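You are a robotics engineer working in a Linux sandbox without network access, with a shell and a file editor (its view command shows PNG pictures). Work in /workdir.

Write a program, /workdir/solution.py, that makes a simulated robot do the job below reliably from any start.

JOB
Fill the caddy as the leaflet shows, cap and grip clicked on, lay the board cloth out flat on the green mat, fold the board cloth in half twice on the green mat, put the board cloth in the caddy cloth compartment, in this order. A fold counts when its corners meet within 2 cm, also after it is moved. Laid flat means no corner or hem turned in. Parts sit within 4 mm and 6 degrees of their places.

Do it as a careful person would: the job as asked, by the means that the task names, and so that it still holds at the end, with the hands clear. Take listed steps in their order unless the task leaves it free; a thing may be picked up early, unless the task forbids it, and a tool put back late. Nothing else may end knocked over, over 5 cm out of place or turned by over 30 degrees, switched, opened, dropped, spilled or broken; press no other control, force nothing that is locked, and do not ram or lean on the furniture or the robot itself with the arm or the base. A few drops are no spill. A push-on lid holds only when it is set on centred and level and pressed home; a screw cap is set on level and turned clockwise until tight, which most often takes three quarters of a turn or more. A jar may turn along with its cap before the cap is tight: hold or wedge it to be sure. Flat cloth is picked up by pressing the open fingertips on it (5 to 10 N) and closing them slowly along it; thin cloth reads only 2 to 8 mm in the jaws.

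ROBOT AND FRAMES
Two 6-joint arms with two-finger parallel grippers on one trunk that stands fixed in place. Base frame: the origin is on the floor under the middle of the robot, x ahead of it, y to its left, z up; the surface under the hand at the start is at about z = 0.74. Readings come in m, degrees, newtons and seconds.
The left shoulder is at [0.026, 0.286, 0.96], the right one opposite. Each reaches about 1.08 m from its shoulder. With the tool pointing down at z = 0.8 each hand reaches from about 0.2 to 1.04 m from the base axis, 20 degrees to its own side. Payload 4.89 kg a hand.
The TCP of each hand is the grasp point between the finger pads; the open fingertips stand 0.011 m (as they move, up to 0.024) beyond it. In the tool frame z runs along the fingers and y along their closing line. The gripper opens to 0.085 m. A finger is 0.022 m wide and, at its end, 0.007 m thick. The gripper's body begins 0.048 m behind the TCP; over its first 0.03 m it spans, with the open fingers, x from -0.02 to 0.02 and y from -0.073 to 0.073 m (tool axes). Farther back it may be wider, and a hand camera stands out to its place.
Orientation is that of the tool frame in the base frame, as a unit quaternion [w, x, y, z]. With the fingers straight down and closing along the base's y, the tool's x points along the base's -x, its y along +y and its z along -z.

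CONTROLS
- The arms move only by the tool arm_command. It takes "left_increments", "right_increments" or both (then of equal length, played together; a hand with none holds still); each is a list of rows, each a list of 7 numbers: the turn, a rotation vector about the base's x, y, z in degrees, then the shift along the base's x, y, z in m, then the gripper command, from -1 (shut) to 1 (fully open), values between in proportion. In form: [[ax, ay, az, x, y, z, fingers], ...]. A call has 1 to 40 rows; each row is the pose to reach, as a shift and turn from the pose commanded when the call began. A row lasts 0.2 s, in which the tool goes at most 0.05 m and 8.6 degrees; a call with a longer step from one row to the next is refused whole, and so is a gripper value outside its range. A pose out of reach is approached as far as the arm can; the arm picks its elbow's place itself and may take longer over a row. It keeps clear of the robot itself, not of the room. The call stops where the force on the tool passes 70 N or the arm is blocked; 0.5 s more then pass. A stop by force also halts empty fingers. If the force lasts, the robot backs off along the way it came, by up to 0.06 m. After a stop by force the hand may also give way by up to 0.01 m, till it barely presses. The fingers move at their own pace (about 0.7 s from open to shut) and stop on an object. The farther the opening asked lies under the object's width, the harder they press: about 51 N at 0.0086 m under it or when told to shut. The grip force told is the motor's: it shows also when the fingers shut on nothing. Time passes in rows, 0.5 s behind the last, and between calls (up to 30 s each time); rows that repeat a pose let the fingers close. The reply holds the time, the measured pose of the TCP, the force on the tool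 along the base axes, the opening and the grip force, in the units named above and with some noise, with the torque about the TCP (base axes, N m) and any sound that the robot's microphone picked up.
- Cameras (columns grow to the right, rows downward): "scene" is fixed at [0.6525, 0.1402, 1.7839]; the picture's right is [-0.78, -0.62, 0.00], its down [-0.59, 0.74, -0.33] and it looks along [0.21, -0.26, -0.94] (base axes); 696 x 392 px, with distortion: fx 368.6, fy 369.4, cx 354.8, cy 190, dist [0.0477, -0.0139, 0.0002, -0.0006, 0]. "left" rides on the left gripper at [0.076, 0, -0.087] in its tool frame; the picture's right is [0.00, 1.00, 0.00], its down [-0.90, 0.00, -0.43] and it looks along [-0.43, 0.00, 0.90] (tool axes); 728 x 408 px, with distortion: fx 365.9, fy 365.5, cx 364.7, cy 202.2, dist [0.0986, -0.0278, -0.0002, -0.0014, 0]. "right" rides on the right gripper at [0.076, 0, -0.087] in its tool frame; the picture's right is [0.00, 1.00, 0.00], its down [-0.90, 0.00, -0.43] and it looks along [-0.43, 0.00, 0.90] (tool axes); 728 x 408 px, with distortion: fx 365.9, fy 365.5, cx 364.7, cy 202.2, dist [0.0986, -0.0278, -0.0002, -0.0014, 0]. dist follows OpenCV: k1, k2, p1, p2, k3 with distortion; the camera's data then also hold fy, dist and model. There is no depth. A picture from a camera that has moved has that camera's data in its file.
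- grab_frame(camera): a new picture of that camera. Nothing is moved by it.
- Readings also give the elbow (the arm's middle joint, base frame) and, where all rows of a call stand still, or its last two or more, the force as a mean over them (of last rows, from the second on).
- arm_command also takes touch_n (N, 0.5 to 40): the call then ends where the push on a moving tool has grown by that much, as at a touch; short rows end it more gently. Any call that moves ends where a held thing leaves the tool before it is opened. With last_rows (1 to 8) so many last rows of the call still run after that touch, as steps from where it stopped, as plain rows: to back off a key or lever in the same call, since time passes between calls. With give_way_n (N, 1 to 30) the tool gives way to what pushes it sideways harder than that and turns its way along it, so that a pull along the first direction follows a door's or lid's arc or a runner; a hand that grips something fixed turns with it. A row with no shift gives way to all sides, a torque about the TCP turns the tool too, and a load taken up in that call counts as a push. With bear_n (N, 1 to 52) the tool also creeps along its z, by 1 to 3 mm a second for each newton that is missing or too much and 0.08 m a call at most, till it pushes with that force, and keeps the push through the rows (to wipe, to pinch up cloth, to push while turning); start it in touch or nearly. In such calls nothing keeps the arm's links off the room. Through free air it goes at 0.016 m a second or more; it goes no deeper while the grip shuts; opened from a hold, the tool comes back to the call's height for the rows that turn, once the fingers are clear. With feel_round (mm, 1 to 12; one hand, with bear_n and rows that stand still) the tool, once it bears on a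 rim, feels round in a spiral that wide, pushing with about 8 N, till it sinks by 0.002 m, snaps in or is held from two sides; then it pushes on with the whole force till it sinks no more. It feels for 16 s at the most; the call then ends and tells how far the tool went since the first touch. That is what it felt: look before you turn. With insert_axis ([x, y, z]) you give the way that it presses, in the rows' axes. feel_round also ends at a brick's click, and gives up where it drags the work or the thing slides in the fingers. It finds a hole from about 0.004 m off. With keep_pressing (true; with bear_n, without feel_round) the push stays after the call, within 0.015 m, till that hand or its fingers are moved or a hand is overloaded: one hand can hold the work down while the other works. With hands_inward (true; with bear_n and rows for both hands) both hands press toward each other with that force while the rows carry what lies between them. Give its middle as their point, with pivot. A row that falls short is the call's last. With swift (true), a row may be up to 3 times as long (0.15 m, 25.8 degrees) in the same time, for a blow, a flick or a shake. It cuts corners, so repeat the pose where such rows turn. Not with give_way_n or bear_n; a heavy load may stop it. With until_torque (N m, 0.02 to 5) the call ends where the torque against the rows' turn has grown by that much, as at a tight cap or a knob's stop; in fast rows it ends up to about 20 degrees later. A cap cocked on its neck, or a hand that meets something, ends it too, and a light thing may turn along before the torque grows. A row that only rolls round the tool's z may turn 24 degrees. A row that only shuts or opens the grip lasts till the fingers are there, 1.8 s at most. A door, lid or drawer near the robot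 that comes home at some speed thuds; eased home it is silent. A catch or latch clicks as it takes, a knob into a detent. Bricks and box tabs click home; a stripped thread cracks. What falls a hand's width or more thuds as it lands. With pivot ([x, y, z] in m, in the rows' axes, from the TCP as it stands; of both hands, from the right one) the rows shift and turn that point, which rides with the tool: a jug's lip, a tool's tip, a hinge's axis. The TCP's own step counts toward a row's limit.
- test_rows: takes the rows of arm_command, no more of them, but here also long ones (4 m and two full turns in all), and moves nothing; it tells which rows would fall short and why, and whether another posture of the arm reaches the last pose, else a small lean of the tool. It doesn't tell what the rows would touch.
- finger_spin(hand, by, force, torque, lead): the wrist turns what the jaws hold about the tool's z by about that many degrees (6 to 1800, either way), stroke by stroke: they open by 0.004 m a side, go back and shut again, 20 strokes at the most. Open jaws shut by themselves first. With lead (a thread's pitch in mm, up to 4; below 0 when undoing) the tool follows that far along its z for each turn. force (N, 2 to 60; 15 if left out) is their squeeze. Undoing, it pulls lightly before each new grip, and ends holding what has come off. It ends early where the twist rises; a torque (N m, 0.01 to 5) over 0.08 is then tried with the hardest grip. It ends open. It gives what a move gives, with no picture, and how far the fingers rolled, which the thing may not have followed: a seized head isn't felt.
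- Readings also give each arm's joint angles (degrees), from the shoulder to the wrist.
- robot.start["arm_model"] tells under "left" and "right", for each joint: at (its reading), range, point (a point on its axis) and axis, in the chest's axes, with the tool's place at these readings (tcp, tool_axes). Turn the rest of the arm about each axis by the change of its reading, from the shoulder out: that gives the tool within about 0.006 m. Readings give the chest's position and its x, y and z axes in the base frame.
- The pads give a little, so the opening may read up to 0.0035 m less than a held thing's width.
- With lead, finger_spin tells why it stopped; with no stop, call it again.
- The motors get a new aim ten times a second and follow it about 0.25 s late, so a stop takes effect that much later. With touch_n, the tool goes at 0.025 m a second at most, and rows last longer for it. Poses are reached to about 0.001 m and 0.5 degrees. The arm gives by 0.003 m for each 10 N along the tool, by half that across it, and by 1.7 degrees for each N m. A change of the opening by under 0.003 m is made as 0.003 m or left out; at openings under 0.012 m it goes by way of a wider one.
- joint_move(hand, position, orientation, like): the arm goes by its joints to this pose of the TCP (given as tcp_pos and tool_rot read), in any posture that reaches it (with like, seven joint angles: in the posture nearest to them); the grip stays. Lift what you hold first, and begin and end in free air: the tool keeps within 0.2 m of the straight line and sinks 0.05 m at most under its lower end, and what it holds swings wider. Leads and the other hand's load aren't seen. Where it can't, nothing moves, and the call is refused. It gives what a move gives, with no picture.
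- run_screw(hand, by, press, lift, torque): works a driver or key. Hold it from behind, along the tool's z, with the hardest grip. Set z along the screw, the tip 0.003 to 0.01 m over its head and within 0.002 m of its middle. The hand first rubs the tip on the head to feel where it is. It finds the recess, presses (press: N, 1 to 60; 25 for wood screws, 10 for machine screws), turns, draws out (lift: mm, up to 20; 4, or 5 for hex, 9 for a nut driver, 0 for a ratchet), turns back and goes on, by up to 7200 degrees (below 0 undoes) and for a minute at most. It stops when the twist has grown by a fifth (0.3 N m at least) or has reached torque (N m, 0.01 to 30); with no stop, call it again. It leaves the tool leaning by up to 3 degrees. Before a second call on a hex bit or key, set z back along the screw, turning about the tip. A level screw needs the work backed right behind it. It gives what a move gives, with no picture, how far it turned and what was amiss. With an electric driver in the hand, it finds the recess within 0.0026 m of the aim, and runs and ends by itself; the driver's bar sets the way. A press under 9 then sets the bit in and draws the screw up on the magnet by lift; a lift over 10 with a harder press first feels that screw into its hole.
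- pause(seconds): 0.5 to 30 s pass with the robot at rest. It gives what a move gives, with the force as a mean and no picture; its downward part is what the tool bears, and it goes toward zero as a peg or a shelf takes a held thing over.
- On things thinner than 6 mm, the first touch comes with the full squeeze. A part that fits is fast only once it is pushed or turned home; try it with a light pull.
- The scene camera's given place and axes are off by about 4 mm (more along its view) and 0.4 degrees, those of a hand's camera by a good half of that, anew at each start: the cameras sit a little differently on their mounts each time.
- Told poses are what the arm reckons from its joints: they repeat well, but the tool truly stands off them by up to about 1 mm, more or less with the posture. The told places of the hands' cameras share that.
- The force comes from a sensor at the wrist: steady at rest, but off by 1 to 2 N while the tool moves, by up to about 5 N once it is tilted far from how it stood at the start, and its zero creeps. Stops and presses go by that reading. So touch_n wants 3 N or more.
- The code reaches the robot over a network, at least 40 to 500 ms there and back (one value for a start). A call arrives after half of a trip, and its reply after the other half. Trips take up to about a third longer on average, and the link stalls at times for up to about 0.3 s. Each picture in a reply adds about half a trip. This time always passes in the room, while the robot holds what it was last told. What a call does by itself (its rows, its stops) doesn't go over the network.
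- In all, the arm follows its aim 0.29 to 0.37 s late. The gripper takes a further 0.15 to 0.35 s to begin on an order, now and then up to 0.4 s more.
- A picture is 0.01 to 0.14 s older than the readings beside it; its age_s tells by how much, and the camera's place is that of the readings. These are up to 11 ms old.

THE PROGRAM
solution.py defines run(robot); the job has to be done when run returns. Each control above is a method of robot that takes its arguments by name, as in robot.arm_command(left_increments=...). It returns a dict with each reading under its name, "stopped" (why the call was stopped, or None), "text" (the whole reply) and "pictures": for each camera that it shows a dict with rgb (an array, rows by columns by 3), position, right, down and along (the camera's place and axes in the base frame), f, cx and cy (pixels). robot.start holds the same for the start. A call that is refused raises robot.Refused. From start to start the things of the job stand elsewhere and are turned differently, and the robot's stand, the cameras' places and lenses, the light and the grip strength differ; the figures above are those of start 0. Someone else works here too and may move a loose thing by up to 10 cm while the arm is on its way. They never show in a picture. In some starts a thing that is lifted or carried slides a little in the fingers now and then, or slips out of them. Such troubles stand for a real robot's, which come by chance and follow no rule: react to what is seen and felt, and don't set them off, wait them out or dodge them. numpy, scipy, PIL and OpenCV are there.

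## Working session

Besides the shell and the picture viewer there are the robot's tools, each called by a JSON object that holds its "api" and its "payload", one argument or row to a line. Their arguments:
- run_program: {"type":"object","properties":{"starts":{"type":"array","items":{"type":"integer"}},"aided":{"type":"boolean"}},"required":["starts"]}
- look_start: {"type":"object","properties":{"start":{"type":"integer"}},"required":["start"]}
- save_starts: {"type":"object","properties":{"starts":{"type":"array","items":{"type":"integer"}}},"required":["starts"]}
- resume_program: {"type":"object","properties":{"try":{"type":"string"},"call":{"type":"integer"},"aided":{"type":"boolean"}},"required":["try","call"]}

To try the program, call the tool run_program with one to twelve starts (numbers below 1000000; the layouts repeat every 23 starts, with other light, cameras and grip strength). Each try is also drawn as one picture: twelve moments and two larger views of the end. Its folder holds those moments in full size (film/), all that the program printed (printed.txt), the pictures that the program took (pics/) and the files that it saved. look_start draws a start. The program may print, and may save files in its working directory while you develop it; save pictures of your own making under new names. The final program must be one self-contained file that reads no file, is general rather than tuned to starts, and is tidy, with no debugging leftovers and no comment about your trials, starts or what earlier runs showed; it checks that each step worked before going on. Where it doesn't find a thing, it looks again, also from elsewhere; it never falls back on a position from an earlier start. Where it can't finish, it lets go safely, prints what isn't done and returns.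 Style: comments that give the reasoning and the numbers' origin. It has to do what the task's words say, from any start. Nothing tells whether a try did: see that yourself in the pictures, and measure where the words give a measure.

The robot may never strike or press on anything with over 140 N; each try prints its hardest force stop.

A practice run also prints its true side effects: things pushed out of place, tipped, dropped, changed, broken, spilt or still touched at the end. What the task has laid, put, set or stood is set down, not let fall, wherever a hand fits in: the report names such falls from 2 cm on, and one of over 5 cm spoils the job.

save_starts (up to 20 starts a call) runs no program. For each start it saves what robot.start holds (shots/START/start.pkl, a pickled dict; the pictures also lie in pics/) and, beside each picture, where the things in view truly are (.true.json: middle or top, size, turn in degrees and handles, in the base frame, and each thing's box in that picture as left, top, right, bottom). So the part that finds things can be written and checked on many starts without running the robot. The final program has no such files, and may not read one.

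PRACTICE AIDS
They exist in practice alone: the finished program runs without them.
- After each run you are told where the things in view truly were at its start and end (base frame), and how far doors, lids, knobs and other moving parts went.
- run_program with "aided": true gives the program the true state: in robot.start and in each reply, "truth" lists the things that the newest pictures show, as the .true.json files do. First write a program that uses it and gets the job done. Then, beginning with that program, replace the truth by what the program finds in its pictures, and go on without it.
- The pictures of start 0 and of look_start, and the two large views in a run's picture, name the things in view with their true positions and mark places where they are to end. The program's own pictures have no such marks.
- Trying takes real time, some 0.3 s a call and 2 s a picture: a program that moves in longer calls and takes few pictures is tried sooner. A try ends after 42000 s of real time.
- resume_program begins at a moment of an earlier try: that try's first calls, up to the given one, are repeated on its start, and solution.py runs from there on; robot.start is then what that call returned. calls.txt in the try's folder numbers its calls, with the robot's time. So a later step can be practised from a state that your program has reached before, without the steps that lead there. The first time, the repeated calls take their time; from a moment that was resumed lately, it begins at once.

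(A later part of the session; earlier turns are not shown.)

```bash
cd /workdir; cat src/d_kit.py
```

```text
# ---------------------------------------------------------------- filling the caddy

CLEAR_Z = TABLE + 0.155   # the pens, tallest on the table, reach up 0.14
UNDER = {'grip': 'pad', 'cap': 'bottle'}    # what clicks onto what
AMPLE = 0.012             # room beyond this is not worth a more awkward pose
Take = namedtuple('Take', 'p R gap way room square')


def choose(hand, P, R, cost, gap, balls, load=None, between=np.empty((0, 4))):
    """The best of these hand poses, and a straight way from it up above everything.

    `load` is a held Thing in the tool's frame, `between` the balls of what is to come between
    the jaws. Returns (index, way up, room) or None.
    """
    index = np.flatnonzero(in_reach(hand, P, R) & (lowest(P, R, gap) > TABLE + 0.0015))
    if not len(index):
        return None
    balls = balls[norm(balls[:, :2] - P[:, :2].mean(0)) < 0.3]
    index = index[np.argsort(cost[index])][:4000]
    room = np.concatenate([clearance(hand, P[part], R[part], gap, balls)
                           for part in np.array_split(index, len(index) // 400 + 1)])

    def price(k, room):
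        return cost[k] + 8000 * np.maximum(AMPLE - room, 0)

    best = None
    slants = grid([0, -0.015, -0.035, -0.06, -0.1], [0, -0.03, 0.03, -0.08, 0.08])
    shares = np.linspace(0.12, 1, 8)
    for j in np.argsort(price(index, room))[:40]:
        k = index[j]
        if best and price(k, room[j]) >= best[0]:
            break
        carried = np.empty((0, 4))
        if load is not None:
            carried = load.out_of(P[k], R[k]).balls()
        bottom = min([lowest(P[k], R[k], gap), *(carried[:, 2] - carried[:, 3])])
        for slant in slants:
            way = at(slant, max(CLEAR_Z - bottom, 0.03))
            path, same = P[k] + shares[:, None] * way, np.repeat(R[k][None], len(shares), 0)
            if not in_reach(hand, path, same).all():
                continue
            free = min(room[j], clearance(hand, path, same, gap, balls).min(),
                       clearance(hand, path, same, gap, between).min() * 2)
            if load is not None:
                free = min(free, *(0.006 + room_between(carried + [*(share * way), 0], balls)
                                   for share in shares[1:]))
            total = price(k, free) + 60 * norm(slant)
            if best is None or total < best[0]:
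                best = (total, k, way, free)
    return best[1:] if best else None


def clamped(part):
    """A part, in the tool's frame, once the closing jaws have brought it round and centred it."""
    closing, axis = np.array([0., 1., 0.]), part.R[:, 2]
    side = part.R[:, 1] * part.R[1, 1] if part.shape.length else closing - axis * axis[1]
    part = part.out_of(np.zeros(3), Rotation.align_vectors([closing], [unit(side)])[0].as_matrix())
    return part.posed(part.p - part.middle[1] * closing, part.R)


class Slipped(Exception):
    """The part is no longer in the jaws."""


class Kit:
    """Puts the parts into the caddy with the right hand."""

    def __init__(self, arms, eyes):
        self.arms, self.eyes = arms, eyes
        self.things = eyes.things

    def travel(self, pose, gap):
        """Go to a pose above everything, from another such pose."""
        self.arms.gap[RIGHT] = gap
        self.arms.travel(RIGHT, pose)

    def carry(self, *poses, **options):
        """Move with the load, and make sure that it is still there."""
        arms, load = self.arms, self.eyes.load
        done = arms.move(RIGHT, *poses, **options)
        self.things[load.name] = load.out_of(*arms.pose(RIGHT))
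        # The jaws are asked to go 7 mm under its width, and only get there without it.
        if arms.opening(RIGHT) < load.shape.width - 0.005 or 'left the tool' in arms.last['text']:
            raise Slipped
        return done

    def rise(self):
        """Open a little, and go straight up until the hand is above everything."""
        arms = self.arms
        self.eyes.load = None
        arms.grip({RIGHT: min(arms.gap[RIGHT] + 0.017, OPEN)}, hold=1)
        p, R = arms.pose(RIGHT)
        found = choose(RIGHT, p[None], R[None], np.zeros(1), arms.gap[RIGHT], self.eyes.fixed)
        arms.move(RIGHT, (p + (found[1] if found else [-0.05, 0, 0.15]), R), step=0.03)

    def unload(self):
        """Lower what is still held onto a free spot, however it sits in the jaws."""
        arms, load = self.arms, self.eyes.load
        if load:
            p, spot = arms.pos(RIGHT), self.free_spot(load.name)
            high = max(p[2], CLEAR_Z + 0.1)
            arms.move(RIGHT, (at(p, high), None), (at(spot, high), None), (spot + 0.14 * UP, None))
            arms.move(RIGHT, (spot, None), touch_n=3)
        self.rise()

    # ---- taking

    def grasps(self, part):
        """Hand poses that take a part, their costs, the opening, and which hold it squarely."""
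        shape = part.shape
        if shape.length:
            spin, lean, roll, flip, off = grid(
                np.arange(-30, 31, 6), np.arange(-54, 55, 3), [0, -8, 8], [0, 180], [0, 0.02, -0.02, 0.035, -0.035]).T
            cost, square = abs(spin) + 0.3 * abs(lean), spin == 0
        elif part.upright:
            spin, lean, roll, flip, off = grid(
                np.arange(-180, 180, 5), np.arange(0, 61, 3), [0, -8, 8, -16, 16], [0, 180], [0]).T
            cost, square = 0.3 * lean, True
        else:
            # What has fallen over is best taken aslant from its top, so that the hand can stand it up.
            spin, lean, roll, flip, off = grid(
                np.arange(-180, 180, 6), np.arange(12, 151, 6), np.arange(-32, 33, 8), [0, 180],
                [0, -0.25 * shape.height, -0.5 * shape.height] if shape.grip_z else [0]).T
            cost, square = 0.3 * abs(lean - 42), (lean <= 60) & bool(shape.grip_z)
        gap = shape.width + (0.014 if part.upright and not shape.length else 0.022)
        square = square & (roll == 0) & (off == 0)
        R = tool(spin, lean, roll) @ rz(flip)
        # The pads' middle, 5 mm beyond the TCP, goes on the part's axis.
        P = -0.005 * R[:, :, 2] * [1, 1, 0]
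        if shape.grip_z:
            P[:, 2] = shape.grip_z + off
        elif part.lying:
            P[:, 2] = shape.height / 2 - 0.015 * R[:, 2, 2]
        else:
            # Low parts are held by their upper part, so that the fingers clear their seat.
            slope = tip(shape.width) * R[:, 2, 2] - 0.011 * abs(R[:, 2, 0])
            P[:, 2] = np.where(square & (abs(lean) < 25), 0.0065, 0.003) - slope + gap / 2 * abs(R[:, 2, 1])
            P[:, 0] += off
        P, R = part.place(P), part.R @ R
        fine = R[:, 2, 2] < -0.45
        if not part.upright:
            # The fingers are drawn back till they clear the table; their tips still have to pass its axis.
            floor = max(part.place(shape.outline)[:, 2].min(), TABLE)
            low = np.minimum(lowest(P, R, shape.width), lowest(P, R, gap))
            back = np.maximum(floor + 0.002 - low, 0) / np.maximum(-R[:, 2, 2], 0.1)
            P, fine = P - back[:, None] * R[:, :, 2], fine & (back < tip(shape.width) - 0.006)
            cost = cost + 100 * abs(R[:, 2, 1])
        cost = cost + abs(roll) + 300 * abs(off) + 15 * ~square + 0.02 * abs(posture(RIGHT, P, R)[1])
        return P[fine], R[fine], cost[fine], gap, square[fine]

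    def plan_take(self, part):
        """The hand's pose and opening, its way up, the room it has, and if it holds squarely."""
        P, R, cost, gap, square = self.grasps(part)
        if part.name in PENS:
            cost = cost + 30 * (R[:, 2, 2] < -0.97)   # a lean of 14 degrees reaches every hole
        balls = self.eyes.obstacles(part.name)
        found = choose(RIGHT, P, R, cost, gap, balls, between=part.balls())
        if found is None:
            return None
        k = found[0]
        found = choose(RIGHT, P[[k]], R[[k]], cost[[k]], gap, balls, part.into(P[k], R[k]), part.balls()) or found
        return Take(P[k], R[k], gap, found[1], found[2], square[k])

    def draw_out(self, part):
        """Press lightly on a part that lies against something, and draw it away from there."""
        arms, balls = self.arms, self.eyes.obstacles(part.name)
        away = max(part.across, -part.across, key=lambda way: room_between(part.balls() + [*(0.015 * way), 0], balls)
                   + room_between(part.balls() + [*(0.03 * way), 0], balls))
        ahead = max(FINGER + 0.002 - part.shape.width / 2, -0.005)
        R = np.array([tool(bearing(away) + flip, 0, roll) for flip, roll in grid([0, 180], range(-40, 41, 5))])
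        P = at(part.middle + ahead * away, part.place(part.shape.outline)[:, 2].max()) - tip(0) * R[:, :, 2]
        found = choose(RIGHT, P, R, 100 * R[:, 2, 2], 0, balls)
        if not found or found[2] < 0:
            return
        p, R, way, gained = P[found[0]] - ahead * away, R[found[0]], found[1], 0
        dbg('DRAW OUT', away, ahead, found, loud=True)  #DBG
        self.travel((p + ahead * away + way, R), 0)
        while gained < 0.011:
            # What rolls goes half as far as the fingers, and would spring back from under their rounded edge.
            start = max(ahead, gained - 0.005)
            roll = gained + 0.0065 - start
            arms.move(RIGHT, (p + start * away + 0.012 * UP, R), step=0.03, hold=1)
            arms.move(RIGHT, (p + start * away - 0.006 * UP, R), touch_n=3)
            arms.shift(RIGHT, 2 * roll * away, step=0.002, hold=3, bear_n=4, insert_axis=DOWN)
            arms.shift(RIGHT, 0.012 * UP, step=0.003)
            gained += roll
        arms.shift(RIGHT, way, step=0.03)

    def approach(self, name):
        """Bring the open hand to just above a part, looking twice that it is still there."""
        arms, eyes = self.arms, self.eyes
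        for _ in range(5):
            part = self.things[name]
            plan = self.plan_take(part)
            if plan is None or plan.room < 0.001:
                if part.lying or part.shape.length:
                    self.draw_out(part)
                raise Trouble(f'there was no room to take the {name}')
            p, R, gap, way, _, square = plan
            dbg('take', name, part.p, 'lean %.0f' % np.degrees(np.arccos(min(1, -R[2, 2]))), 'roll %.0f' % posture(RIGHT, p, R)[1], way, plan.room, square)  #DBG
            self.travel((p + way, R), gap)
            grasp = (p - part.middle, R)
            for share in (0.3, None):
                seen = eyes.check(name, eyes.snap(RIGHT))
                now = self.things[name]
                if not seen or norm(now.p - part.p) > 0.006:
                    break
                swing = rz(wrap(now.yaw - part.yaw) if part.shape.length else 0)
                p, R = now.middle + swing @ grasp[0], swing @ grasp[1]
                if share is None:
                    return p, R, way, square
                arms.move(RIGHT, (p + share * way, R), step=0.035, hold=1)
            dbg('MOVED', name, seen, loud=True)  #DBG
            arms.move(RIGHT, (p + way, R))
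            if not seen:
                eyes.find(name)
        raise Trouble(f'the {name} does not keep still')

    def take(self, name):
        """Grip a part and lift it clear. True if it sits squarely in the jaws."""
        arms = self.arms
        p, R, way, square = self.approach(name)
        part = self.things[name]
        arms.move(RIGHT, (p + 0.02 * unit(way), R), step=0.03)
        arms.move(RIGHT, (p, R), touch_n=6)
        dbg('  at', arms.pos(RIGHT) - p, arms.force(RIGHT))  #DBG
        if norm(arms.pos(RIGHT) - p) > 0.004:
            raise Slipped   # a finger has landed on something
        arms.grip({RIGHT: part.shape.width - 0.007}, rows=2, hold=2)
        dbg('  held', arms.opening(RIGHT), arms.last['right_grasp_force'], arms.force(RIGHT), arms.pos(RIGHT) - p)  #DBG
        p, R = arms.pose(RIGHT)
        self.eyes.load = clamped(Thing(name, part.p, part.R).into(p, R))
        if abs(arms.opening(RIGHT) - part.shape.width + 0.001) > 0.004:
            raise Slipped
        first = 0.032 if part.sunk > 0.02 else 0.004    # straight up out of a hole
        self.carry((p + first * UP, R), (p + way, R), step=0.03)
        return square

    def check_load(self, picture):
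        """Allow for a part that has slid down in the jaws."""
        pose = self.arms.pose(RIGHT)
        held = self.eyes.load.out_of(*pose)
        now = max((fit(held.moved(np.array([0, 0, -slid, 0, 0, 0])), [picture], IN_HAND)
                   for slid in (0, 0.004, 0.009)), key=lambda thing: round(thing.match, 1))
        dbg('  load', held.name, 'match %.2f views %.2f' % (now.match, now.views), ((now.p - held.p) * 1000).round(1))  #DBG
        self.eyes.audit(held.name, held, 'inhand')  #DBG
        if now.match >= FOUND and abs(now.p[2] - held.p[2]) > 0.003:
            self.eyes.load = now.into(*pose)

    # ---- putting

    def plan_put(self, goal, skip=()):
        """The hand pose that holds the load at its goal, and the way down to it."""
        load = self.eyes.load
        turns = np.array([0., 180.]) if load.shape.length else np.arange(0., 360., 5)
        R = goal.R @ rz(turns) @ load.R.T
        P = goal.p - R @ load.p
        cost = 0.05 * abs(posture(RIGHT, P, R)[1] - posture(RIGHT, *self.arms.pose(RIGHT))[1]) + 100 * abs(R[:, 2, 1])
        gap = load.shape.width + 0.01
        # Fingertips that stand out beyond a lying part leave it the last centimetre to sink.
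        P[:, 2] += (TABLE + 0.002 - lowest(P, R, gap)).clip(0, 0.02 if goal.lying else 0.004)
        found = choose(RIGHT, P, R, cost, gap, self.eyes.obstacles(load.name, *skip), load)
        if found is None or found[2] < 0.002 or R[found[0], 2, 2] > -0.3:
            return None
        return P[found[0]], R[found[0]], found[1]

    def let_go(self, way):
        arms = self.arms
        arms.grip({RIGHT: self.eyes.load.shape.width + 0.01}, hold=1)
        self.eyes.load = None
        p = arms.pos(RIGHT)
        arms.move(RIGHT, (p + 0.015 * UP, None), (p + way, None), step=0.03, hold=1)

    def free_spot(self, name):
        spots = grid(np.arange(0.66, 0.87, 0.02), self.eyes.mat.p[1] - np.arange(0.2, 0.8, 0.02), [TABLE])
        balls = self.eyes.obstacles(name)
        free = (norm(spots[:, None, :2] - balls[:, :2]) - balls[:, 3]).min(1)
        caddy = self.things['caddy']
        free[(abs((spots - caddy.p) @ caddy.R)[:, :2] < CADDY_HALF).all(1)] = 0
        free[self.eyes.on_mat(spots, 0.07)] = 0
        return spots[np.argmax(np.minimum(free, 0.13) - 0.05 * norm(spots - [0.78, -0.4, TABLE]))]

    def set_down(self):
        """Put the held part on a free spot nearby, to take it again more squarely.

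        If the hand cannot stand it up, it lays it down with its top toward the robot, or to one side.
        """
        load = self.eyes.load
        name, spot, half = load.name, self.free_spot(load.name), load.shape.height / 2
        goals = [Thing(name, spot, rz(load.out_of(*self.arms.pose(RIGHT)).yaw))]
        if not load.shape.length:
            goals += [Thing(name, spot + load.shape.width / 2 * UP - half * R[:, 2], R)
< truncated lines 293-312 >
...       under = next(thing for thing in caddy.carried() if thing.name == UNDER[name])
            height, depth = (0.0145, 0.009) if name == 'grip' else (0.091, 0.025)
            return Thing(name, under.p + height * UP, rz(under.yaw)), depth
        spot = (RECESS if name == 'pad' else BOTTLE_HOLE if name == 'bottle'
                else PEN_HOLES[self.eyes.dots.index(name)])
        depth = CADDY_TOP - spot[2]
        return Thing(name, caddy.place(at(spot, CADDY_TOP)) - depth * UP, level, sunk=depth + 0.002), depth

    def press(self):
        """Bear straight down, harder and harder, until a snap is heard; it may take 45 N."""
        arms = self.arms
        for force in (20, 36, 52):
            if not self.snapped():
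                arms.send({RIGHT: [arms.pose(RIGHT)] * 6}, bear_n=force, insert_axis=DOWN)
                dbg('  press', force, arms.pos(RIGHT), arms.force(RIGHT), arms.opening(RIGHT))  #DBG

    def snapped(self):
        """A part snaps as it goes home, and pops if it is pulled off again."""
        return self.arms.heard.rfind('snap') > self.arms.heard.rfind('pop')

    def press_on_top(self, name):
        """Press a part home with the shut fingertips, for want of a snap while it was held."""
        arms, part = self.arms, self.things[name]
        R = arms.rot(RIGHT)
        p = part.place([0, 0, part.shape.height]) - tip(0) * R[:, 2]
        self.travel((at(p, max(p[2] + 0.03, arms.pos(RIGHT)[2])), R), 0)
        arms.move(RIGHT, (p + 0.015 * UP, R))
        arms.move(RIGHT, (p - 0.006 * UP, R), touch_n=6)
        self.press()
        arms.travel(RIGHT, (at(p, CLEAR_Z + 0.03), R))
        arms.grip({RIGHT: OPEN})

    def hover(self):
        """Bring the held part over its seat, looking twice that the caddy is still there.

        Returns the hand's orientation and its way back up, or None if it cannot get there.
        """
        eyes, name = self.eyes, self.eyes.load.name
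        skip = ('caddy', UNDER.get(name))
        for _ in range(4):
            plan = self.plan_put(self.seat(name)[0], skip)
            if plan is None:
                return None
            p, R, way = plan
            dbg('put', name, p, 'roll %.0f' % posture(RIGHT, p, R)[1], way)  #DBG
            caddy = self.things['caddy']
            aside = -0.04 * caddy.R[:, 1] if eyes.load.shape.length else 0   # a box would hide the holes
            self.carry((p + way + aside, R), hold=1)
            picture = eyes.snap(RIGHT)
            self.check_load(picture)
            if not eyes.check('caddy', picture):
                eyes.find('caddy')
            elif norm(self.things['caddy'].p - caddy.p) < 0.006:
                # A second look from close by leaves the least of the camera's error.
                goal, depth = self.seat(name)
                above = min(self.turned_like(goal, R), key=lambda Q: norm(turn_of(Q @ R.T)))
                p, R = goal.p - above @ eyes.load.p, above
                self.carry((p + way, R), (p + (depth + 0.025) * UP, R), step=0.03, hold=1)
                if eyes.check('caddy', eyes.snap(RIGHT)) and norm(self.seat(name)[0].p - goal.p) < 0.004:
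                    return R, way
                self.carry((p + way, R))
                eyes.find('caddy')
            dbg('MOVED caddy', loud=True)  #DBG
        raise Trouble('the caddy does not keep still')

    def insert(self):
        """Put the held part into its seat. False, with the part still held, if it has to be taken anew."""
        arms, name = self.arms, self.eyes.load.name
        over = self.hover()
        if over is None:
            return False
        (R, way), (goal, depth) = over, self.seat(name)
        p = goal.p - R @ self.eyes.load.p

        def high():
            return arms.pos(RIGHT)[2] - p[2]

        arms.heard = ''
        self.carry((p + (depth + 0.012) * UP, R), step=0.02)
        self.carry((p - 0.004 * UP, R), touch_n=4, hold=1)
        dbg('  touch', name, arms.pos(RIGHT) - p, arms.force(RIGHT))  #DBG
        if name == 'pad':
            if high() > 0.0035:
                self.tap_round(p, R, high())
        elif high() > min(depth - 0.004, 0.007):    # it stands on a rim
            for width in (3, 7):
                arms.send({RIGHT: [arms.pose(RIGHT)] * 3}, bear_n=8, feel_round=width, insert_axis=DOWN)
                dbg('  felt', name, width, arms.pos(RIGHT) - p, arms.force(RIGHT), arms.opening(RIGHT), loud=width > 3)  #DBG
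                if high() < (0.0075 if name in UNDER else 0.014):   # the rest it sinks when let go
                    break
            else:   # it has come askew in the jaws
                self.carry((arms.pos(RIGHT) + 0.02 * UP, R), (p + way, R), step=0.03)
                return False
        if name in UNDER:
            arms.grip({RIGHT: 0}, hold=1)   # the hardest grip, or the jaws slide down the part
            self.press()
            dbg('  CLICK', name, self.snapped(), arms.pos(RIGHT) - p, loud=not self.snapped())  #DBG
        else:
            arms.shift(RIGHT, arms.force(RIGHT) * 0.0003)   # the arm gives 0.3 mm a newton
        self.let_go(way)
        self.things[name] = goal
        return True

    def tap_round(self, p, R, high):
        """Try the pad a little to each side until it sinks; felt round, it would drag the caddy.

        The recess is 5 mm deep and leaves it 1 to 1.2 mm a side.
        """
        sides = grid([0, -1, 1], [0, -1, 1])[[1, 2, 3, 6, 4, 5, 7, 8]]
        for side in [*(0.0015 * sides), *(0.003 * sides[:4]), (0, 0)]:
            q = p + self.things['caddy'].R @ at(side, 0)
            self.carry((at(self.arms.pos(RIGHT), p[2] + high + 0.003), R), (q + (high + 0.003) * UP, R))
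            self.carry((q - 0.004 * UP, R), touch_n=4, hold=1)
            dbg('  tap', side, self.arms.pos(RIGHT) - p)  #DBG
            if self.arms.pos(RIGHT)[2] - p[2] < high - 0.0025:
                break

    def turned_like(self, goal, R):
        """The hand's orientations near R that hold the load as its goal lies."""
        load = self.eyes.load
        return goal.R @ rz([0, 180]) @ load.R.T if load.shape.length else [R]

    def in_place(self, name):
        """Whether a part sits in its seat; from then on the caddy carries it."""
        part, goal, caddy = self.things[name], self.seat(name)[0], self.things['caddy']
        askew = abs(wrap(part.yaw - goal.yaw, 180)) if part.shape.length else 0
        # All but the pad are held to a millimetre by their holes, if they are in them at all.
        if abs(part.p - goal.p).max() > (0.003 if name == 'pad' else 0.007):
            return False
        if part.R[2, 2] < np.cos(np.radians(5)) or askew > 5:
            return False
        if name in UNDER and not self.snapped():
            dbg('NO SNAP', name, loud=True)  #DBG
            self.press_on_top(name)
            if not self.snapped():
                return False
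        del self.things[name]
        caddy.contents = (*caddy.contents, goal.into(caddy.p, caddy.R))
        return True

    def fit(self, name):
        """Put a part into its seat. False if it has slipped or sits badly, and was found elsewhere."""
        eyes = self.eyes
        self.arms.heard = ''
        try:
            if not (self.take(name) and self.insert()):
                self.set_down()
                return False
            picture = eyes.snap(RIGHT)
            if eyes.check(name, picture, if_hidden=False) and eyes.check('caddy', picture) and self.in_place(name):
                return True
            dbg('NOT IN PLACE', name, loud=True)  #DBG
        except Slipped:
            print(f'Looking again, because the {name} has slipped.')
            self.rise()
        except Trouble as trouble:
            print(f'Looking again, because {trouble}.')
            self.unload()
        self.see_caddy()    # feeling for a hole may have dragged it
        eyes.find(name, also=[self.seat(name)[0]])
        dbg('   found', name, self.things[name].p, self.things[name].R[2, 2], loud=True)  #DBG
        return self.in_place(name)

    def boxed_in(self, name):
        part = self.things[name]
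        if name in PENS and part.upright:
            return False
        plan = self.plan_take(part)
        return plan is None or plan.room < 0.002

    def make_room(self, order):
        """Free the first of these parts where it has fallen. Returns it, or a pen that has to go first."""
        part, caddy = self.things[order[0]], self.things['caddy']
        dbg('boxed in', order[0], loud=True)  #DBG
        outside = (abs((part.middle - caddy.p) @ caddy.R)[:2] - CADDY_HALF).max()
        with suppress(Trouble):
            if 0 < outside < 0.045 and self.draw_caddy_near(part):
                return part.name
        # Pad and grip cannot wait: pens in the caddy would bar the hand's way to their recess.
        away = {pen: norm(self.things[pen].p - part.p) for pen in order[1:] if pen in PENS and not part.shape.length}
        # Even a hand that leans by 60 degrees passes over a pen that stands 0.25 away.
        return min((pen for pen in away if away[pen] < 0.25), key=away.get, default=part.name)

    # ---- the caddy

    def slide_caddy(self, stops):
        """Hold the compartment's wall and slide the caddy through these (x, y, yaw)."""
        arms, eyes, caddy = self.arms, self.eyes, self.things['caddy']
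        holds = [(caddy.place([x, y, 0.037]), spin) for x, y, spin in
                 [(-0.1025, -0.02, 90), (0.1025, -0.02, 90), (-0.1025, -0.09, 90), (0.1025, -0.09, 90),
                  (0, -0.1535, 0)]]
        P = np.array([p for p, _ in holds for _ in range(14)])
        R = np.array([tool(caddy.yaw + spin + flip, lean) for _, spin in holds
                      for flip in (0, 180) for lean in (0, -10, 10, -20, 20, -30, 30)])
        cost = 100 * (1 + R[:, 2, 2]) + 30 * norm(P - caddy.p)
        poses, start = [], np.array([*caddy.p[:2], caddy.yaw])
        for stop in stops:
            stop = np.array([*stop[:2], start[2] + wrap(stop[2] - start[2])])
            count = int(max(norm(stop[:2] - start[:2]) / 0.02, abs(stop[2] - start[2]) / 6)) + 1
            poses += [start + (stop - start) * k / count for k in range(1, count + 1)]
            start = stop
        moved = [(at(s, caddy.p[2]) + (P - caddy.p) @ rz(s[2] - caddy.yaw).T, rz(s[2] - caddy.yaw) @ R)
                 for s in poses]
        rolls = np.array([posture(RIGHT, *pose)[1] for pose in [(P, R), *moved]])
        fine = np.all([in_reach(RIGHT, *pose) for pose in moved], 0) & (abs(np.diff(rolls, axis=0)).max(0) < 90)
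        found = fine.any() and choose(RIGHT, P[fine], R[fine], cost[fine], 0.03, eyes.obstacles('caddy'))
        if not found:
            raise Trouble('there is no hold on the caddy')
        k, way = np.flatnonzero(fine)[found[0]], found[1]
        self.travel((P[k] + way, R[k]), 0.03)
        arms.move(RIGHT, (P[k] + 0.03 * UP, R[k]), step=0.035)
        held = arms.move(RIGHT, (P[k], R[k]), touch_n=6)
        if held:
            arms.grip({RIGHT: 0}, rows=2, hold=2)
            dbg('wall', arms.opening(RIGHT), arms.force(RIGHT), arms.pos(RIGHT) - P[k])  #DBG
            # The wall is 5 mm thick, and pulls sideways only if it is not where it was seen.
            held = 0.002 < arms.opening(RIGHT) < 0.007
        if held:
            arms.send({RIGHT: [(p[k], r[k]) for p, r in moved + moved[-1:]]})
            dbg('slid', arms.force(RIGHT))  #DBG
            self.things['caddy'] = caddy.into(P[k], R[k]).out_of(*arms.pose(RIGHT))
        arms.grip({RIGHT: 0.03}, hold=1)
        p = arms.pos(RIGHT)
        arms.move(RIGHT, (p + 0.03 * UP, None), (p + [-0.02, 0, 0.155], None))
        self.see_caddy()

    def see_caddy(self):
        """Look at the block from the compartment's side, where the pens hide least of it."""
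        caddy = self.things['caddy']
        self.arms.gap[RIGHT] = OPEN
        picture = self.eyes.look(RIGHT, caddy.place([0, 0.12, CADDY_TOP]), np.clip(wrap(caddy.yaw + 90), -90, 90), 0.3)
        if not self.eyes.check('caddy', picture):
            self.eyes.find('caddy')

    def draw_caddy_near(self, fallen=None):
        """Slide the caddy, past the loose parts, until an upright hand reaches its block. True if it had to.

        Beside a `fallen` part it leaves room for the hand.
        """
        caddy = self.things['caddy']
        others = self.eyes.obstacles('caddy', *(thing.name for thing in caddy.contents))
        now = min(room_between(caddy.balls(), others), 0.012) - 0.002
        best = None
        for by in grid(np.arange(-0.16, 0.05, 0.02), np.arange(-0.1, 0.11, 0.02), [0]):
            far = [norm((caddy.place(spot) + by - BASE[RIGHT])[:2]) - limit for spot, limit in
                   [(RECESS, 0.87), (BOTTLE_HOLE, 0.87), (PEN_HOLES[0], 0.935), (PEN_HOLES[3], 0.935)]]
            cost = norm(by) + 10 * max(0, *far)
            if fallen:
                cost += 4 * max(0, 0.055 - room_between(caddy.balls() + [*by, 0], fallen.balls()))
            # Its middle stays well on the table.
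            if caddy.p[0] + by[0] > 0.7 and (best is None or cost < best[0]) and all(
                    room_between(caddy.balls() + [*(by * share), 0], others) > now
                    for share in (0.25, 0.5, 0.75, 1)):
                best = (cost, by)
        if best is None or norm(best[1]) < 0.005:
            return False
        self.slide_caddy([(*(caddy.p + best[1])[:2], caddy.yaw)])
        return True

    def fill(self):
        self.draw_caddy_near()
        order, tries = ['pad', 'grip', 'bottle', 'cap', *self.eyes.dots], Counter()     # as on the leaflet
        while order:
            name = self.make_room(order) if tries[order[0]] and self.boxed_in(order[0]) else order[0]
            tries[name] += 1
            if self.fit(name):
                order.remove(name)
            elif tries[name] == 14:     # turning a cap over takes three, and it may slip again
                raise Trouble(f'the {name} is not in its place')

    def park_caddy(self):
        """Slide the caddy off the mat and turn its compartment toward the robot."""
        y = self.eyes.mat.p[1]
        # Any farther right than -0.3, the left hand would not reach into the compartment.
        goal, free = (0.755, max(y - 0.4, -0.3), -90), (0.73, y - 0.365)     # there it can turn without touching
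        for _ in range(5):
            caddy = self.things['caddy']
            off = wrap(goal[2] - caddy.yaw)
            if norm(caddy.p[:2] - goal[:2]) < 0.008 and abs(off) < 2.5:
                return
            yaw = caddy.yaw + np.clip(off, -100, 100)   # the wrist cannot follow a half turn
            stops = [(free[0], caddy.p[1], caddy.yaw), (*free, caddy.yaw), (*free, yaw)] if abs(off) > 6 else [
                (goal[0], caddy.p[1], yaw)]
            self.slide_caddy(stops + [goal] * int(abs(off) <= 100))
        raise Trouble('the caddy is not off the mat')
```

```bash
cd /workdir; cat src/b_things.py src/g_run.py
```

```text
# ---------------------------------------------------------------- the things of the kit
# Sizes were measured in close-ups from the hand camera. Each thing's origin is the middle
# of its foot, with z up.

def ring(radius, z, x=0., y=0., count=32):
    angles = np.arange(count) * 2 * np.pi / count
    return np.stack([x + radius * np.cos(angles), y + radius * np.sin(angles), z + 0 * angles], 1)


def balls_along(xs, ys, zs, radius):
    points = grid(xs, ys, zs)
    return np.c_[points, np.full(len(points), radius)]


class Shape:
    """A part: its convex outline, the balls that stand for it as an obstacle, and its grip."""

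    def __init__(self, colour, outline, balls, width, height, length=None, grip_z=None,
                 plain=(), printed=(), foot=-1.):
        self.colour, self.outline, self.balls = colour, outline, balls
        self.width, self.height = width, height
        self.length = length     # boxes only: along their x
        self.grip_z = grip_z     # tall parts only: where the TCP takes them
        self.plain = plain       # round parts only: heights that show the pure colour
        self.printed = printed   # spans of height where print or a white piece breaks the outline
        self.foot = foot         # seen from above, the outline below this is lost in glare and shadow


def box_shape(colour, height, inset=0.):
    half = np.array([0.0545, 0.0235])
    outline = np.vstack([grid(*np.outer(half - inset, [-1, 1]), [0]),
                         grid(*np.outer(half, [-1, 1]), [0.008, height])])
    balls = balls_along(np.linspace(-0.047, 0.047, 7), [-0.016, 0, 0.016], [0.014], 0.009)
    return Shape(colour, outline, balls, 2 * half[1], height, length=2 * half[0], foot=height - 0.005)


def round_shape(colour, profile, height, **more):
    radius = max(r for r, _ in profile)
    zs = np.arange(height - 0.006, 0, -0.012)
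    balls = balls_along([0], [0], zs, radius)
    balls[:, 3] = np.interp(zs, [z for _, z in profile], [r for r, _ in profile])
    outline = np.vstack([ring(r, z) for r, z in profile])
    return Shape(colour, outline, balls, 2 * radius, height, **more)


PENS = ('black pen', 'blue pen', 'red pen', 'green pen')
PEN_BAND = 0.098    # the white ring under a pen's cap
SHAPES = {
    'pad': box_shape('black', 0.014, inset=0.0009),
    'grip': box_shape('yellow', 0.022),
    'bottle': round_shape('teal', [(0.02, 0.001), (0.02, 0.076), (0.0175, 0.084), (0.0125, 0.089)],
                          0.116, grip_z=0.076, plain=(0.01, 0.07, 0.08),
                          printed=[(0.008, 0.062), (0.086, 1)], foot=0.01),
    'cap': round_shape('teal', [(0.0125, 0), (0.0125, 0.029), (0.0115, 0.03)], 0.03, plain=(0.01, 0.028)),
    **{pen: round_shape(pen.split()[0], [(0.0078, 0), (0.0078, 0.131), (0.0065, 0.134)], 0.134,
                        grip_z=0.121, plain=(0.115, 0.135), printed=[(0.029, 0.104)], foot=0.029)
       for pen in PENS},
}
BOTTLE_NECK = np.vstack([ring(0.012, 0.089), ring(0.011, 0.103), ring(0.006, 0.116)])
RACK_FLOOR, RACK_TOP = 0.005, 0.031

# The caddy: a cloth compartment at -y, and at +y a block with the holes.
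CADDY_HALF, CADDY_TOP, CADDY_FLOOR = np.array([0.105, 0.156]), 0.036, 0.004
COMPARTMENT = np.array([0., -0.052, CADDY_FLOOR])
RECESS, BOTTLE_HOLE = np.array([-0.0342, 0.0815, 0.031]), np.array([0.074, 0.104, 0.005])
PEN_HOLES = [np.array([-0.082 + 0.036 * k, 0.134, 0.005]) for k in range(4)]
DOTS = [at(hole - [0, 0.0174, 0], CADDY_TOP) for hole in PEN_HOLES]
CADDY_MARKS = [*(ring(0.00865, CADDY_TOP - 0.001, *hole[:2]) for hole in PEN_HOLES),
               *(ring(0.0043, CADDY_TOP, *dot[:2]) for dot in DOTS),
               ring(0.021, CADDY_TOP - 0.001, *BOTTLE_HOLE[:2])]
MAT_HALF, MAT_Z = np.array([0.183, 0.167]), TABLE + 0.002
CADDY_BALLS = np.vstack([
    balls_along([-0.102, 0.102], np.arange(-0.153, 0.05, 0.017), [0.026], 0.006),
    balls_along(np.linspace(-0.102, 0.102, 13), [-0.153], [0.026], 0.006),
    balls_along(np.linspace(-0.095, 0.095, 10), np.linspace(0.057, 0.146, 5), [0.024], 0.012)])


class Thing:
    def __init__(self, name, p, R=None, sunk=-1., contents=()):
        self.name, self.p = name, np.array(p, float)
        self.R = np.eye(3) if R is None else R
        self.shape = SHAPES.get(name)
        self.sunk = sunk            # up to this height it is out of sight in a hole
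        self.contents = contents    # the things that it carries, in its own frame
        self.match = self.views = 0

    def rated(self, match, views):
        self.match, self.views = match, views
        return self

    @property
    def yaw(self):
        return bearing(self.R[:, 0])

    @property
    def upright(self):
        return self.R[2, 2] > 0.95

    @property
    def lying(self):
        return self.R[2, 2] < 0.7

    @property
    def across(self):
        """The level axis at right angles to its length."""
        return unit(np.cross(UP, self.R[:, 0 if self.shape.length else 2]))

    @property
    def middle(self):
        return self.place([0, 0, self.shape.height / 2] if self.shape else [0, 0, 0])

    def place(self, local):
        """Points of the thing's own frame in the base frame."""
        return self.p + np.asarray(local, float) @ self.R.T

    def posed(self, p, R):
        return Thing(self.name, p, R, self.sunk, self.contents)

    def out_of(self, p, R):
        """This thing, given in the frame (p, R), in the base frame."""
        return self.posed(p + R @ self.p, R @ self.R)

    def into(self, p, R):
        return self.posed(R.T @ (self.p - p), R.T @ self.R)

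    def carried(self):
        return [thing.out_of(self.p, self.R) for thing in self.contents]

    def moved(self, by):
        """The same thing, shifted by[:3] and turned by[3:] about its middle."""
        swing, middle = turn(by[3:]), self.middle
        return self.posed(middle + by[:3] + swing @ (self.p - middle), swing @ self.R)

    def pieces(self):
        """The convex pieces by which it is known in a picture, with their colours."""
        if self.name == 'caddy':
            return [(mark, 'mark') for mark in CADDY_MARKS]
        if self.name == 'mat':
            return [(grid(*np.outer(MAT_HALF, [-1, 1]), [0]), 'mat')]
        return [(self.shape.outline, self.shape.colour)]

    def hides(self, other, eye):
        return (self.shape is not None and self.name != other.name
                and (other.shape is None or norm(self.middle - eye) < norm(other.middle - eye)))

    def balls(self):
        local = CADDY_BALLS if self.name == 'caddy' else self.shape.balls
        return np.c_[self.place(local[:, :3]), local[:, 3]]


def room_between(balls, others):
    if not len(others):
        return 1.
    return (norm(balls[:, None, :3] - others[:, :3]) - balls[:, None, 3] - others[:, 3]).min()
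# ---------------------------------------------------------------- the job

def run(robot):
    arms = Arms(robot)
    eyes = Eyes(arms)
    kit = Kit(arms, eyes)
    cloth = Cloth(arms, eyes, kit)
    undone = ['filling the caddy', 'spreading, folding and stowing the cloth']
    try:
        eyes.survey()
        kit.fill()
        dbg('DONE kit', '%.0f' % arms.last['time'], loud=True)  #DBG
        undone.pop(0)
        kit.park_caddy()
        cloth.put_away()
    except (Trouble, robot.Refused) as trouble:
        print(f'Giving up, because {trouble}. Not done: {"; ".join(undone)}.')
        with suppress(Trouble, robot.Refused):
            if eyes.load:
                kit.unload()
            cloth.settle()
    for hand in HANDS:
        with suppress(Trouble, robot.Refused):
            cloth.park(hand)
```

```bash
cd /workdir; cp -r src dev/src_134; cat src/c_see.py; sed -n 290,316p src/d_kit.py; cat src/t_drop2.py; ls runs 2>/dev/null | tail -3; ls
```

```text
# ---------------------------------------------------------------- pictures

def looks(colour, rgb):
    """Which pixels have this colour. They are scaled so that the bare table reads 1, 1, 1.

    On that scale the grip reads 1.1, 0.87, 0.24, the cloth 0.88, 0.46, 0.21, the bottle
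    0.28, 0.69, 0.68, the mat 0.29, 0.46, 0.39, the caddy 0.72, 0.75, 0.8 and the pad 0.3.
    """
    total = rgb.sum(-1) + 0.05
    r, g, b = (rgb[..., k] / total for k in range(3))
    return {
        'yellow': lambda: (g - b > 0.15) & (g > 0.66 * r) & (r > g),
        'orange': lambda: (r - g > 0.12) & (g - b > 0.03) & (g < 0.68 * r),
        'red': lambda: (r - g > 0.2) & (g - b < 0.06),
        'green': lambda: (g - b > 0.13) & (g - r > 0.15),
        'blue': lambda: b - np.maximum(r, g) > 0.12,
        'teal': lambda: (b - r > 0.145) & (g - r > 0.13) & (b - g < 0.08),
        'mat': lambda: (g - r > 0.07) & (b - r < 0.16) & (g - b > 0.02) & (g - b < 0.15),
        'black': lambda: (total < 1.55) & (abs(g - r) < 0.06) & (abs(b - g) < 0.06),
        'ink': lambda: total < 1.9,
        'grey': lambda: (total > 1.2) & (b - r > 0.018) & (b - r < 0.08) & (abs(2 * g - r - b) < 0.04),
    }[colour]()


def tint(colour, rgb):
    """How much of the colour there is: 0 for any grey, about 1 for the thing that has it."""
    r, g, b = np.moveaxis(rgb, -1, 0) / (rgb.sum(-1) + 0.05)
    return {'yellow': (np.minimum(r, g) - b) / 0.23, 'teal': (np.minimum(g, b) - r) / 0.2,
            'red': (r - np.maximum(g, b)) / 0.45, 'green': (g - np.maximum(r, b)) / 0.2,
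            'blue': (b - np.maximum(r, g)) / 0.35, 'mat': (g - r) / 0.16}[colour]


def border(colour, inside, outside):
    """Whether a step from one colour to the next can be the border of a thing of that colour."""
    if colour == 'mark':    # a hole or a dot, in the caddy's plain top
        return (inside.min(-1) < 0.8 * outside.min(-1)) & (outside.min(-1) > 0.7 * outside.max(-1))
    if colour == 'black':   # also against the mat, and against the caddy's shaded walls
        return (looks('ink', inside) & (inside.min(-1) > 0.7 * inside.max(-1))
                & ((outside.sum(-1) > 1.3 * inside.sum(-1)) | looks('mat', outside)))
    # Glossy sides, seen at a glance, keep only a third of their colour.
    return (tint(colour, inside) > 0.27) & (tint(colour, outside) < 0.55 * tint(colour, inside))


class Picture:
    """A camera's picture. `mount` is that camera's error: three shifts, three turns."""

    def __init__(self, data, mount, hand=None):
        self.data, self.mount = data, mount
        self.axes = np.stack([data['right'], data['down'], data['along']], 1)
        rgb = cv2.GaussianBlur(data['rgb'].astype(np.float32), (0, 0), 0.7)
        plain = rgb[rgb.min(2) > 0.7 * rgb.max(2)]
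        level = plain.sum(1)
        low, high = np.percentile(level, [65, 92])
        self.rgb = rgb / np.median(plain[(level >= low) & (level <= high)], 0)
        self.free = np.ones(rgb.shape[:2], np.uint8)    # not covered by the hand's own fingers
        if hand:
            p, R, gap = hand
            for side in (-1, 1):
                pad = grid([-0.012, 0.012], [gap / 2 - 0.001, gap / 2 + 0.009], [tip(gap) + 0.001, -0.02])
                link = np.vstack([grid([-0.013, 0.013], [gap / 2 - 0.001, gap / 2 + 0.019], [tip(gap) - 0.022]),
                                  grid([-0.021, 0.021], [gap / 2 - 0.008, gap / 2 + 0.02], [tip(gap) - 0.04]),
                                  grid([-0.021, 0.021], [gap / 2 - 0.02, 0.075], [-0.06])])
                for points in (pad, link):
                    self.cover(self.free, p + points * [1, side, 1] @ R.T)

    @property
    def eye(self):
        return self.data['position'] + self.axes @ self.mount[:3]

    def mirrored(self, signs):
        """The same picture, as if of a room whose axes were turned over by these signs."""
        other = copy(self)
        other.data, other.axes = dict(self.data, position=signs * self.data['position']), signs[:, None] * self.axes
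        return other

    def rays(self, X, nudge=0):
        """Points in the camera's own frame."""
        mount = self.mount + nudge
        return ((X - self.data['position']) @ self.axes - mount[:3]) @ turn(mount[3:])

    def project(self, X, nudge=0):
        d = self.rays(np.asarray(X, float), nudge)
        x, y = (d[..., k] / np.maximum(d[..., 2], 1e-3) for k in (0, 1))
        k1, k2, p1, p2, _ = self.data['dist']
        r2 = np.minimum(x * x + y * y, 2.)    # the lens's formula turns back outside the picture
        k = 1 + r2 * (k1 + r2 * k2)
        u = x * k + 2 * p1 * x * y + p2 * (r2 + 2 * np.minimum(x * x, 2))
        v = y * k + 2 * p2 * x * y + p1 * (r2 + 2 * np.minimum(y * y, 2))
        return np.stack([self.data['f'] * u + self.data['cx'],
                         self.data['fy'] * v + self.data['cy']], -1).clip(-3000, 3000)

    def cover(self, mask, X):
        cv2.fillConvexPoly(mask, cv2.convexHull(self.project(X).round().astype(np.int32)), 0)

    def sample(self, uv, image=None):
        uv = uv.astype(np.float32)
        return cv2.remap(self.rgb if image is None else image, uv[..., 0], uv[..., 1], cv2.INTER_LINEAR)

    def outline(self, thing, points, colour, reach, free):
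        """Points of a convex piece's outline, their normals, and how far off the picture has them."""
        d = self.rays(thing.place(points))
        if d[:, 2].min() < 0.02:
            return None
        flat = self.data['f'] * d[:, :2] / d[:, 2:]
        a = cv2.convexHull(flat.astype(np.float32), returnPoints=False)[:, 0]
        b = np.roll(a, -1)
        ends = np.cumsum(norm(flat[b] - flat[a]))
        along = np.arange(0.5, ends[-1], 3.)
        k = np.searchsorted(ends, along)
        share = 1 - (ends[k] - along) / norm(flat[b] - flat[a])[k]
        local = points[a[k]] + share[:, None] * (points[b[k]] - points[a[k]])
        normal = unit(flat[b] - flat[a])[k] @ [[0, -1], [1, 0]]
        uv = self.project(thing.place(local))
        shown = self.sample(uv[:, None] + normal[:, None] * [[-3], [3]], free).min(1) > 0
        clear = local[:, 2] >= max(thing.sunk, thing.shape.foot if thing.shape and thing.R[2, 2] > 0.99 else -1)
        for low, high in thing.shape.printed if thing.shape else ():
            clear &= (local[:, 2] < low) | (local[:, 2] > high)
        if thing.R[2, 2] < -0.99:   # upside down, only the end that is now on top stands out
            clear &= local[:, 2] < 0.01
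        shown &= clear
        if not shown.any():
            return None
        local, normal, uv = local[shown], normal[shown], uv[shown]
        t = np.arange(-reach - 2, reach + 2.1, 0.5)
        rgb = self.sample(uv[:, None] + normal[:, None] * t[:, None])
        step = norm(rgb[:, 6:-2] - rgb[:, 2:-6])
        t = t[4:-4]
        score = step * border(colour, rgb[:, :-8], rgb[:, 8:]) * np.exp(-0.5 * (t / reach) ** 2)
        # The edge lies at the middle of the steepest stretch.
        near = abs(t - t[score.argmax(1)][:, None]) < 1.6
        weight = near * np.maximum(step - 0.5 * (step * near).max(1, keepdims=True), 0) + 1e-9
        offset = (weight * t).sum(1) / weight.sum(1)
        found = score.max(1) > 0.015
        if colour == 'black':   # a line of shadow is dark as well, but only for a pixel or two
            sides = self.sample(uv[:, None] + normal[:, None] * (offset[:, None] + [-6, 2])[..., None])
            found &= border(colour, *sides.swapaxes(0, 1))
        return local, normal, np.where(found, offset, np.nan), shown.sum() / clear.sum()


# How far a fit may move a thing from its first guess: three shifts, three turns.
STANDING = (0.05, 0.05, 1e-5, 0.005, 0.005, 20)
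LYING = (0.05, 0.05, 0.003, 0.5, 0.5, 20)           # on the table, the mat or the caddy's floor
ANY_WAY = (0.05, 0.05, 0.02, 20, 20, 20)
IN_HAND = (0.0003, 0.0003, 0.01, 0.2, 0.2, 0.2)     # what slides, slides down


def fit(thing, pictures, freedom, others=(), reaches=(8, 5, 3, 2.5), calibrate=False):
    """Move a thing until its outline lies on the pictures' edges.

    `others` may hide it. With `calibrate` the camera's mount is fitted too. The result has
    `match`, the share of its outline in view that lies on an edge, and `views`, the sum over
    the pictures and its pieces of the share that is in view.
    """
    frees = []
    for picture in pictures:
        frees.append(picture.free.copy())
        for other in [*others, *thing.carried()]:
            if other.hides(thing, picture.eye):
                picture.cover(frees[-1], other.place(other.shape.outline))
        for bottle in (other for other in [thing, *others] if other.name == 'bottle'):
            picture.cover(frees[-1], bottle.place(BOTTLE_NECK))
    # The mounts are off by some 2.5 mm and 0.25 degrees.
    sigma = np.array([*freedom, *([0.003] * 3 + [0.3] * 3 if calibrate else [])])
    nudges = np.diag(np.tile([1e-4] * 3 + [0.05] * 3, len(sigma) // 6))
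    total = np.zeros(len(sigma))
    for reach in reaches:
        slopes, offsets, views = [], [], []
        for picture, free in zip(pictures, frees):
            found = [picture.outline(thing, points, colour, reach, free) for points, colour in thing.pieces()]
            found = [f for f in found if f is not None]
            if found:
                local, normal, offset = (np.concatenate([f[k] for f in found]) for k in range(3))
                uv = picture.project(thing.place(local))
                slopes.append(np.stack([
                    ((picture.project(thing.moved(n[:6]).place(local), n[6:] if calibrate else 0) - uv)
                     * normal).sum(1) / n.sum() for n in nudges], 1))
                offsets.append(offset)
                views.append(sum(f[3] for f in found))
        if not offsets:
            return thing.rated(0, 0)
        J, r = np.vstack(slopes), np.concatenate(offsets)
        count, J, r = len(r), J[~np.isnan(r)], r[~np.isnan(r)]
        step = np.zeros(len(sigma))
        for scale in np.array([1, 0.5, 0.3, 0.3]) * reach:
            weight = 0.5 / (1 + ((r - J @ step) / scale) ** 2) ** 2
            step = np.linalg.solve(J.T * weight @ J + np.diag(sigma ** -2.),
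                                   J.T @ (weight * r) - total / sigma ** 2)
        thing, total = thing.moved(step[:6]), total + step
        if calibrate:
            pictures[0].mount += step[6:]
    # Shadows add some 0.7 mm to the picture's own blur, and the dark gap round the seated pad 2 mm.
    blur = 0.002 if thing.name == 'pad' and thing.sunk > 0 else 0.0007
    slack = 0.55 * reach + blur * pictures[-1].data['f'] / norm(thing.p - pictures[-1].eye)
    return thing.rated(np.sum(abs(r - J @ step) < slack) / count, sum(views))


class Plan:
    """A grid over the table, on which pictures are laid as seen from straight above."""

    def __init__(self, low, high, cell):
        self.low, self.cell = np.array(low[:2], float), cell
        xs, ys = (np.arange(low[k], high[k], cell) for k in (0, 1))
        self.xy = grid(xs, ys).reshape(len(xs), len(ys), 2)

    def where(self, picture, z):
        return picture.project(np.dstack([self.xy, np.full(self.xy.shape[:2], z)]))

    def votes(self, pictures, colour, z):
        """For each cell, the share of the pictures that has the colour at this height."""
        yes, shown = 0, 0
        for picture in pictures:
            uv = self.where(picture, z)
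            free = picture.sample(uv, picture.free) > 0
            yes, shown = yes + (looks(colour, picture.sample(uv)) & free), shown + 1. * free
        return (yes / np.maximum(shown, 1)).astype(np.float32)

    def read(self, image, xy):
        """The image's values at these places."""
        index = np.clip(((xy - self.low) / self.cell).round().astype(int), 0, np.array(image.shape) - 1)
        return image[index[..., 0], index[..., 1]]

    def blur(self, image, width):
        return cv2.GaussianBlur(np.float32(image), (0, 0), width / self.cell)

    def disc(self, radius):
        size = 2 * round(radius / self.cell) + 1
        return cv2.getStructuringElement(cv2.MORPH_ELLIPSE, (size, size))

    def peaks(self, score, count, apart):
        top = (score == cv2.dilate(score, self.disc(apart))) & (score > 0.3 * score.max()) & (score > 0)
        return self.xy[top][np.argsort(-score[top])[:count]]

    def patches(self, mask, least, bridge):
        """The cells of each patch of at least that area, the largest first. Gaps are bridged."""
        mask = cv2.morphologyEx(np.uint8(mask), cv2.MORPH_CLOSE, self.disc(bridge / 2))
        _, labels, stats, _ = cv2.connectedComponentsWithStats(mask)
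        areas = stats[1:, cv2.CC_STAT_AREA] * self.cell ** 2
        return [self.xy[labels == k + 1] for k in np.argsort(-areas) if areas[k] >= least]


def rectangle(xy):
    """The middle of the smallest rectangle round these points, and its long side's bearing."""
    corners = cv2.boxPoints(cv2.minAreaRect(xy.astype(np.float32)))
    return corners.mean(0), bearing(max(corners[1:3] - corners[:2], key=norm))
        goals = [Thing(name, spot, rz(load.out_of(*self.arms.pose(RIGHT)).yaw))]
        if not load.shape.length:
            goals += [Thing(name, spot + load.shape.width / 2 * UP - half * R[:, 2], R)
                      for R in rz([180, 135, -135, 90, -90]) @ ry(90)]
        for goal in goals:
            if plan := self.plan_put(goal):
                break
        else:
            raise Trouble(f'there is no room to set the {name} down')
        p, R, way = plan
        self.carry((p + way, R))
        self.carry((p + 0.03 * UP, R), step=0.035)
        self.carry((p - 0.01 * UP, R), touch_n=3)
        dbg('  set down', load.name, goal.p, goal.R[:, 2], self.arms.pos(RIGHT) - p)  #DBG
        self.let_go(way)
        self.things[name] = goal

    def seat(self, name):
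        """Where a part belongs, and how deep it sinks on its way there."""
        caddy = self.things['caddy']
        level = rz(caddy.yaw)
        if name in UNDER:
            under = next(thing for thing in caddy.carried() if thing.name == UNDER[name])
            height, depth = (0.0145, 0.009) if name == 'grip' else (0.091, 0.025)
            return Thing(name, under.p + height * UP, rz(under.yaw)), depth
        spot = (RECESS if name == 'pad' else BOTTLE_HOLE if name == 'bottle'
                else PEN_HOLES[self.eyes.dots.index(name)])
def run(robot):
    arms = Arms(robot); eyes = Eyes(arms); kit = Kit(arms, eyes)
    rng = np.random.default_rng(int(abs(np.sum(robot.start['pictures']['scene']['position'])) * 100000))
    todo = {str(rng.choice(['pad', 'grip'])): 0, str(rng.choice(['bottle', 'cap'])): 0, str(rng.choice(PENS)): 0}
    todo = {k: int(rng.integers(0, 2)) for k in todo}
    print(todo)
    carry = kit.carry
    def dropping(*poses, **options):
        name = eyes.load.name
        if name in todo:
            todo[name] -= 1
            if todo[name] < 0:
                del todo[name]; t = rng.uniform(0.3, 0.9); p = arms.pos(RIGHT)
                arms.move(RIGHT, (p + t * (poses[-1][0] - p), None))
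                g = arms.gap[RIGHT]; arms.grip({RIGHT: g + 0.012}, hold=1); arms.grip({RIGHT: g}, hold=1)
                raise Slipped
        return carry(*poses, **options)
    kit.carry = dropping
    try:
        eyes.survey(); kit.fill()
        dbg('DONE', arms.last['time'], loud=True)
    except (Trouble, robot.Refused) as e:
        dbg('TROUBLE', e, loud=True)
    arms.move(RIGHT, PARK[RIGHT])
134_start340
134_start341
134_start342
__pycache__
dev
pics
runs
shots
solution.py
src
start0
```

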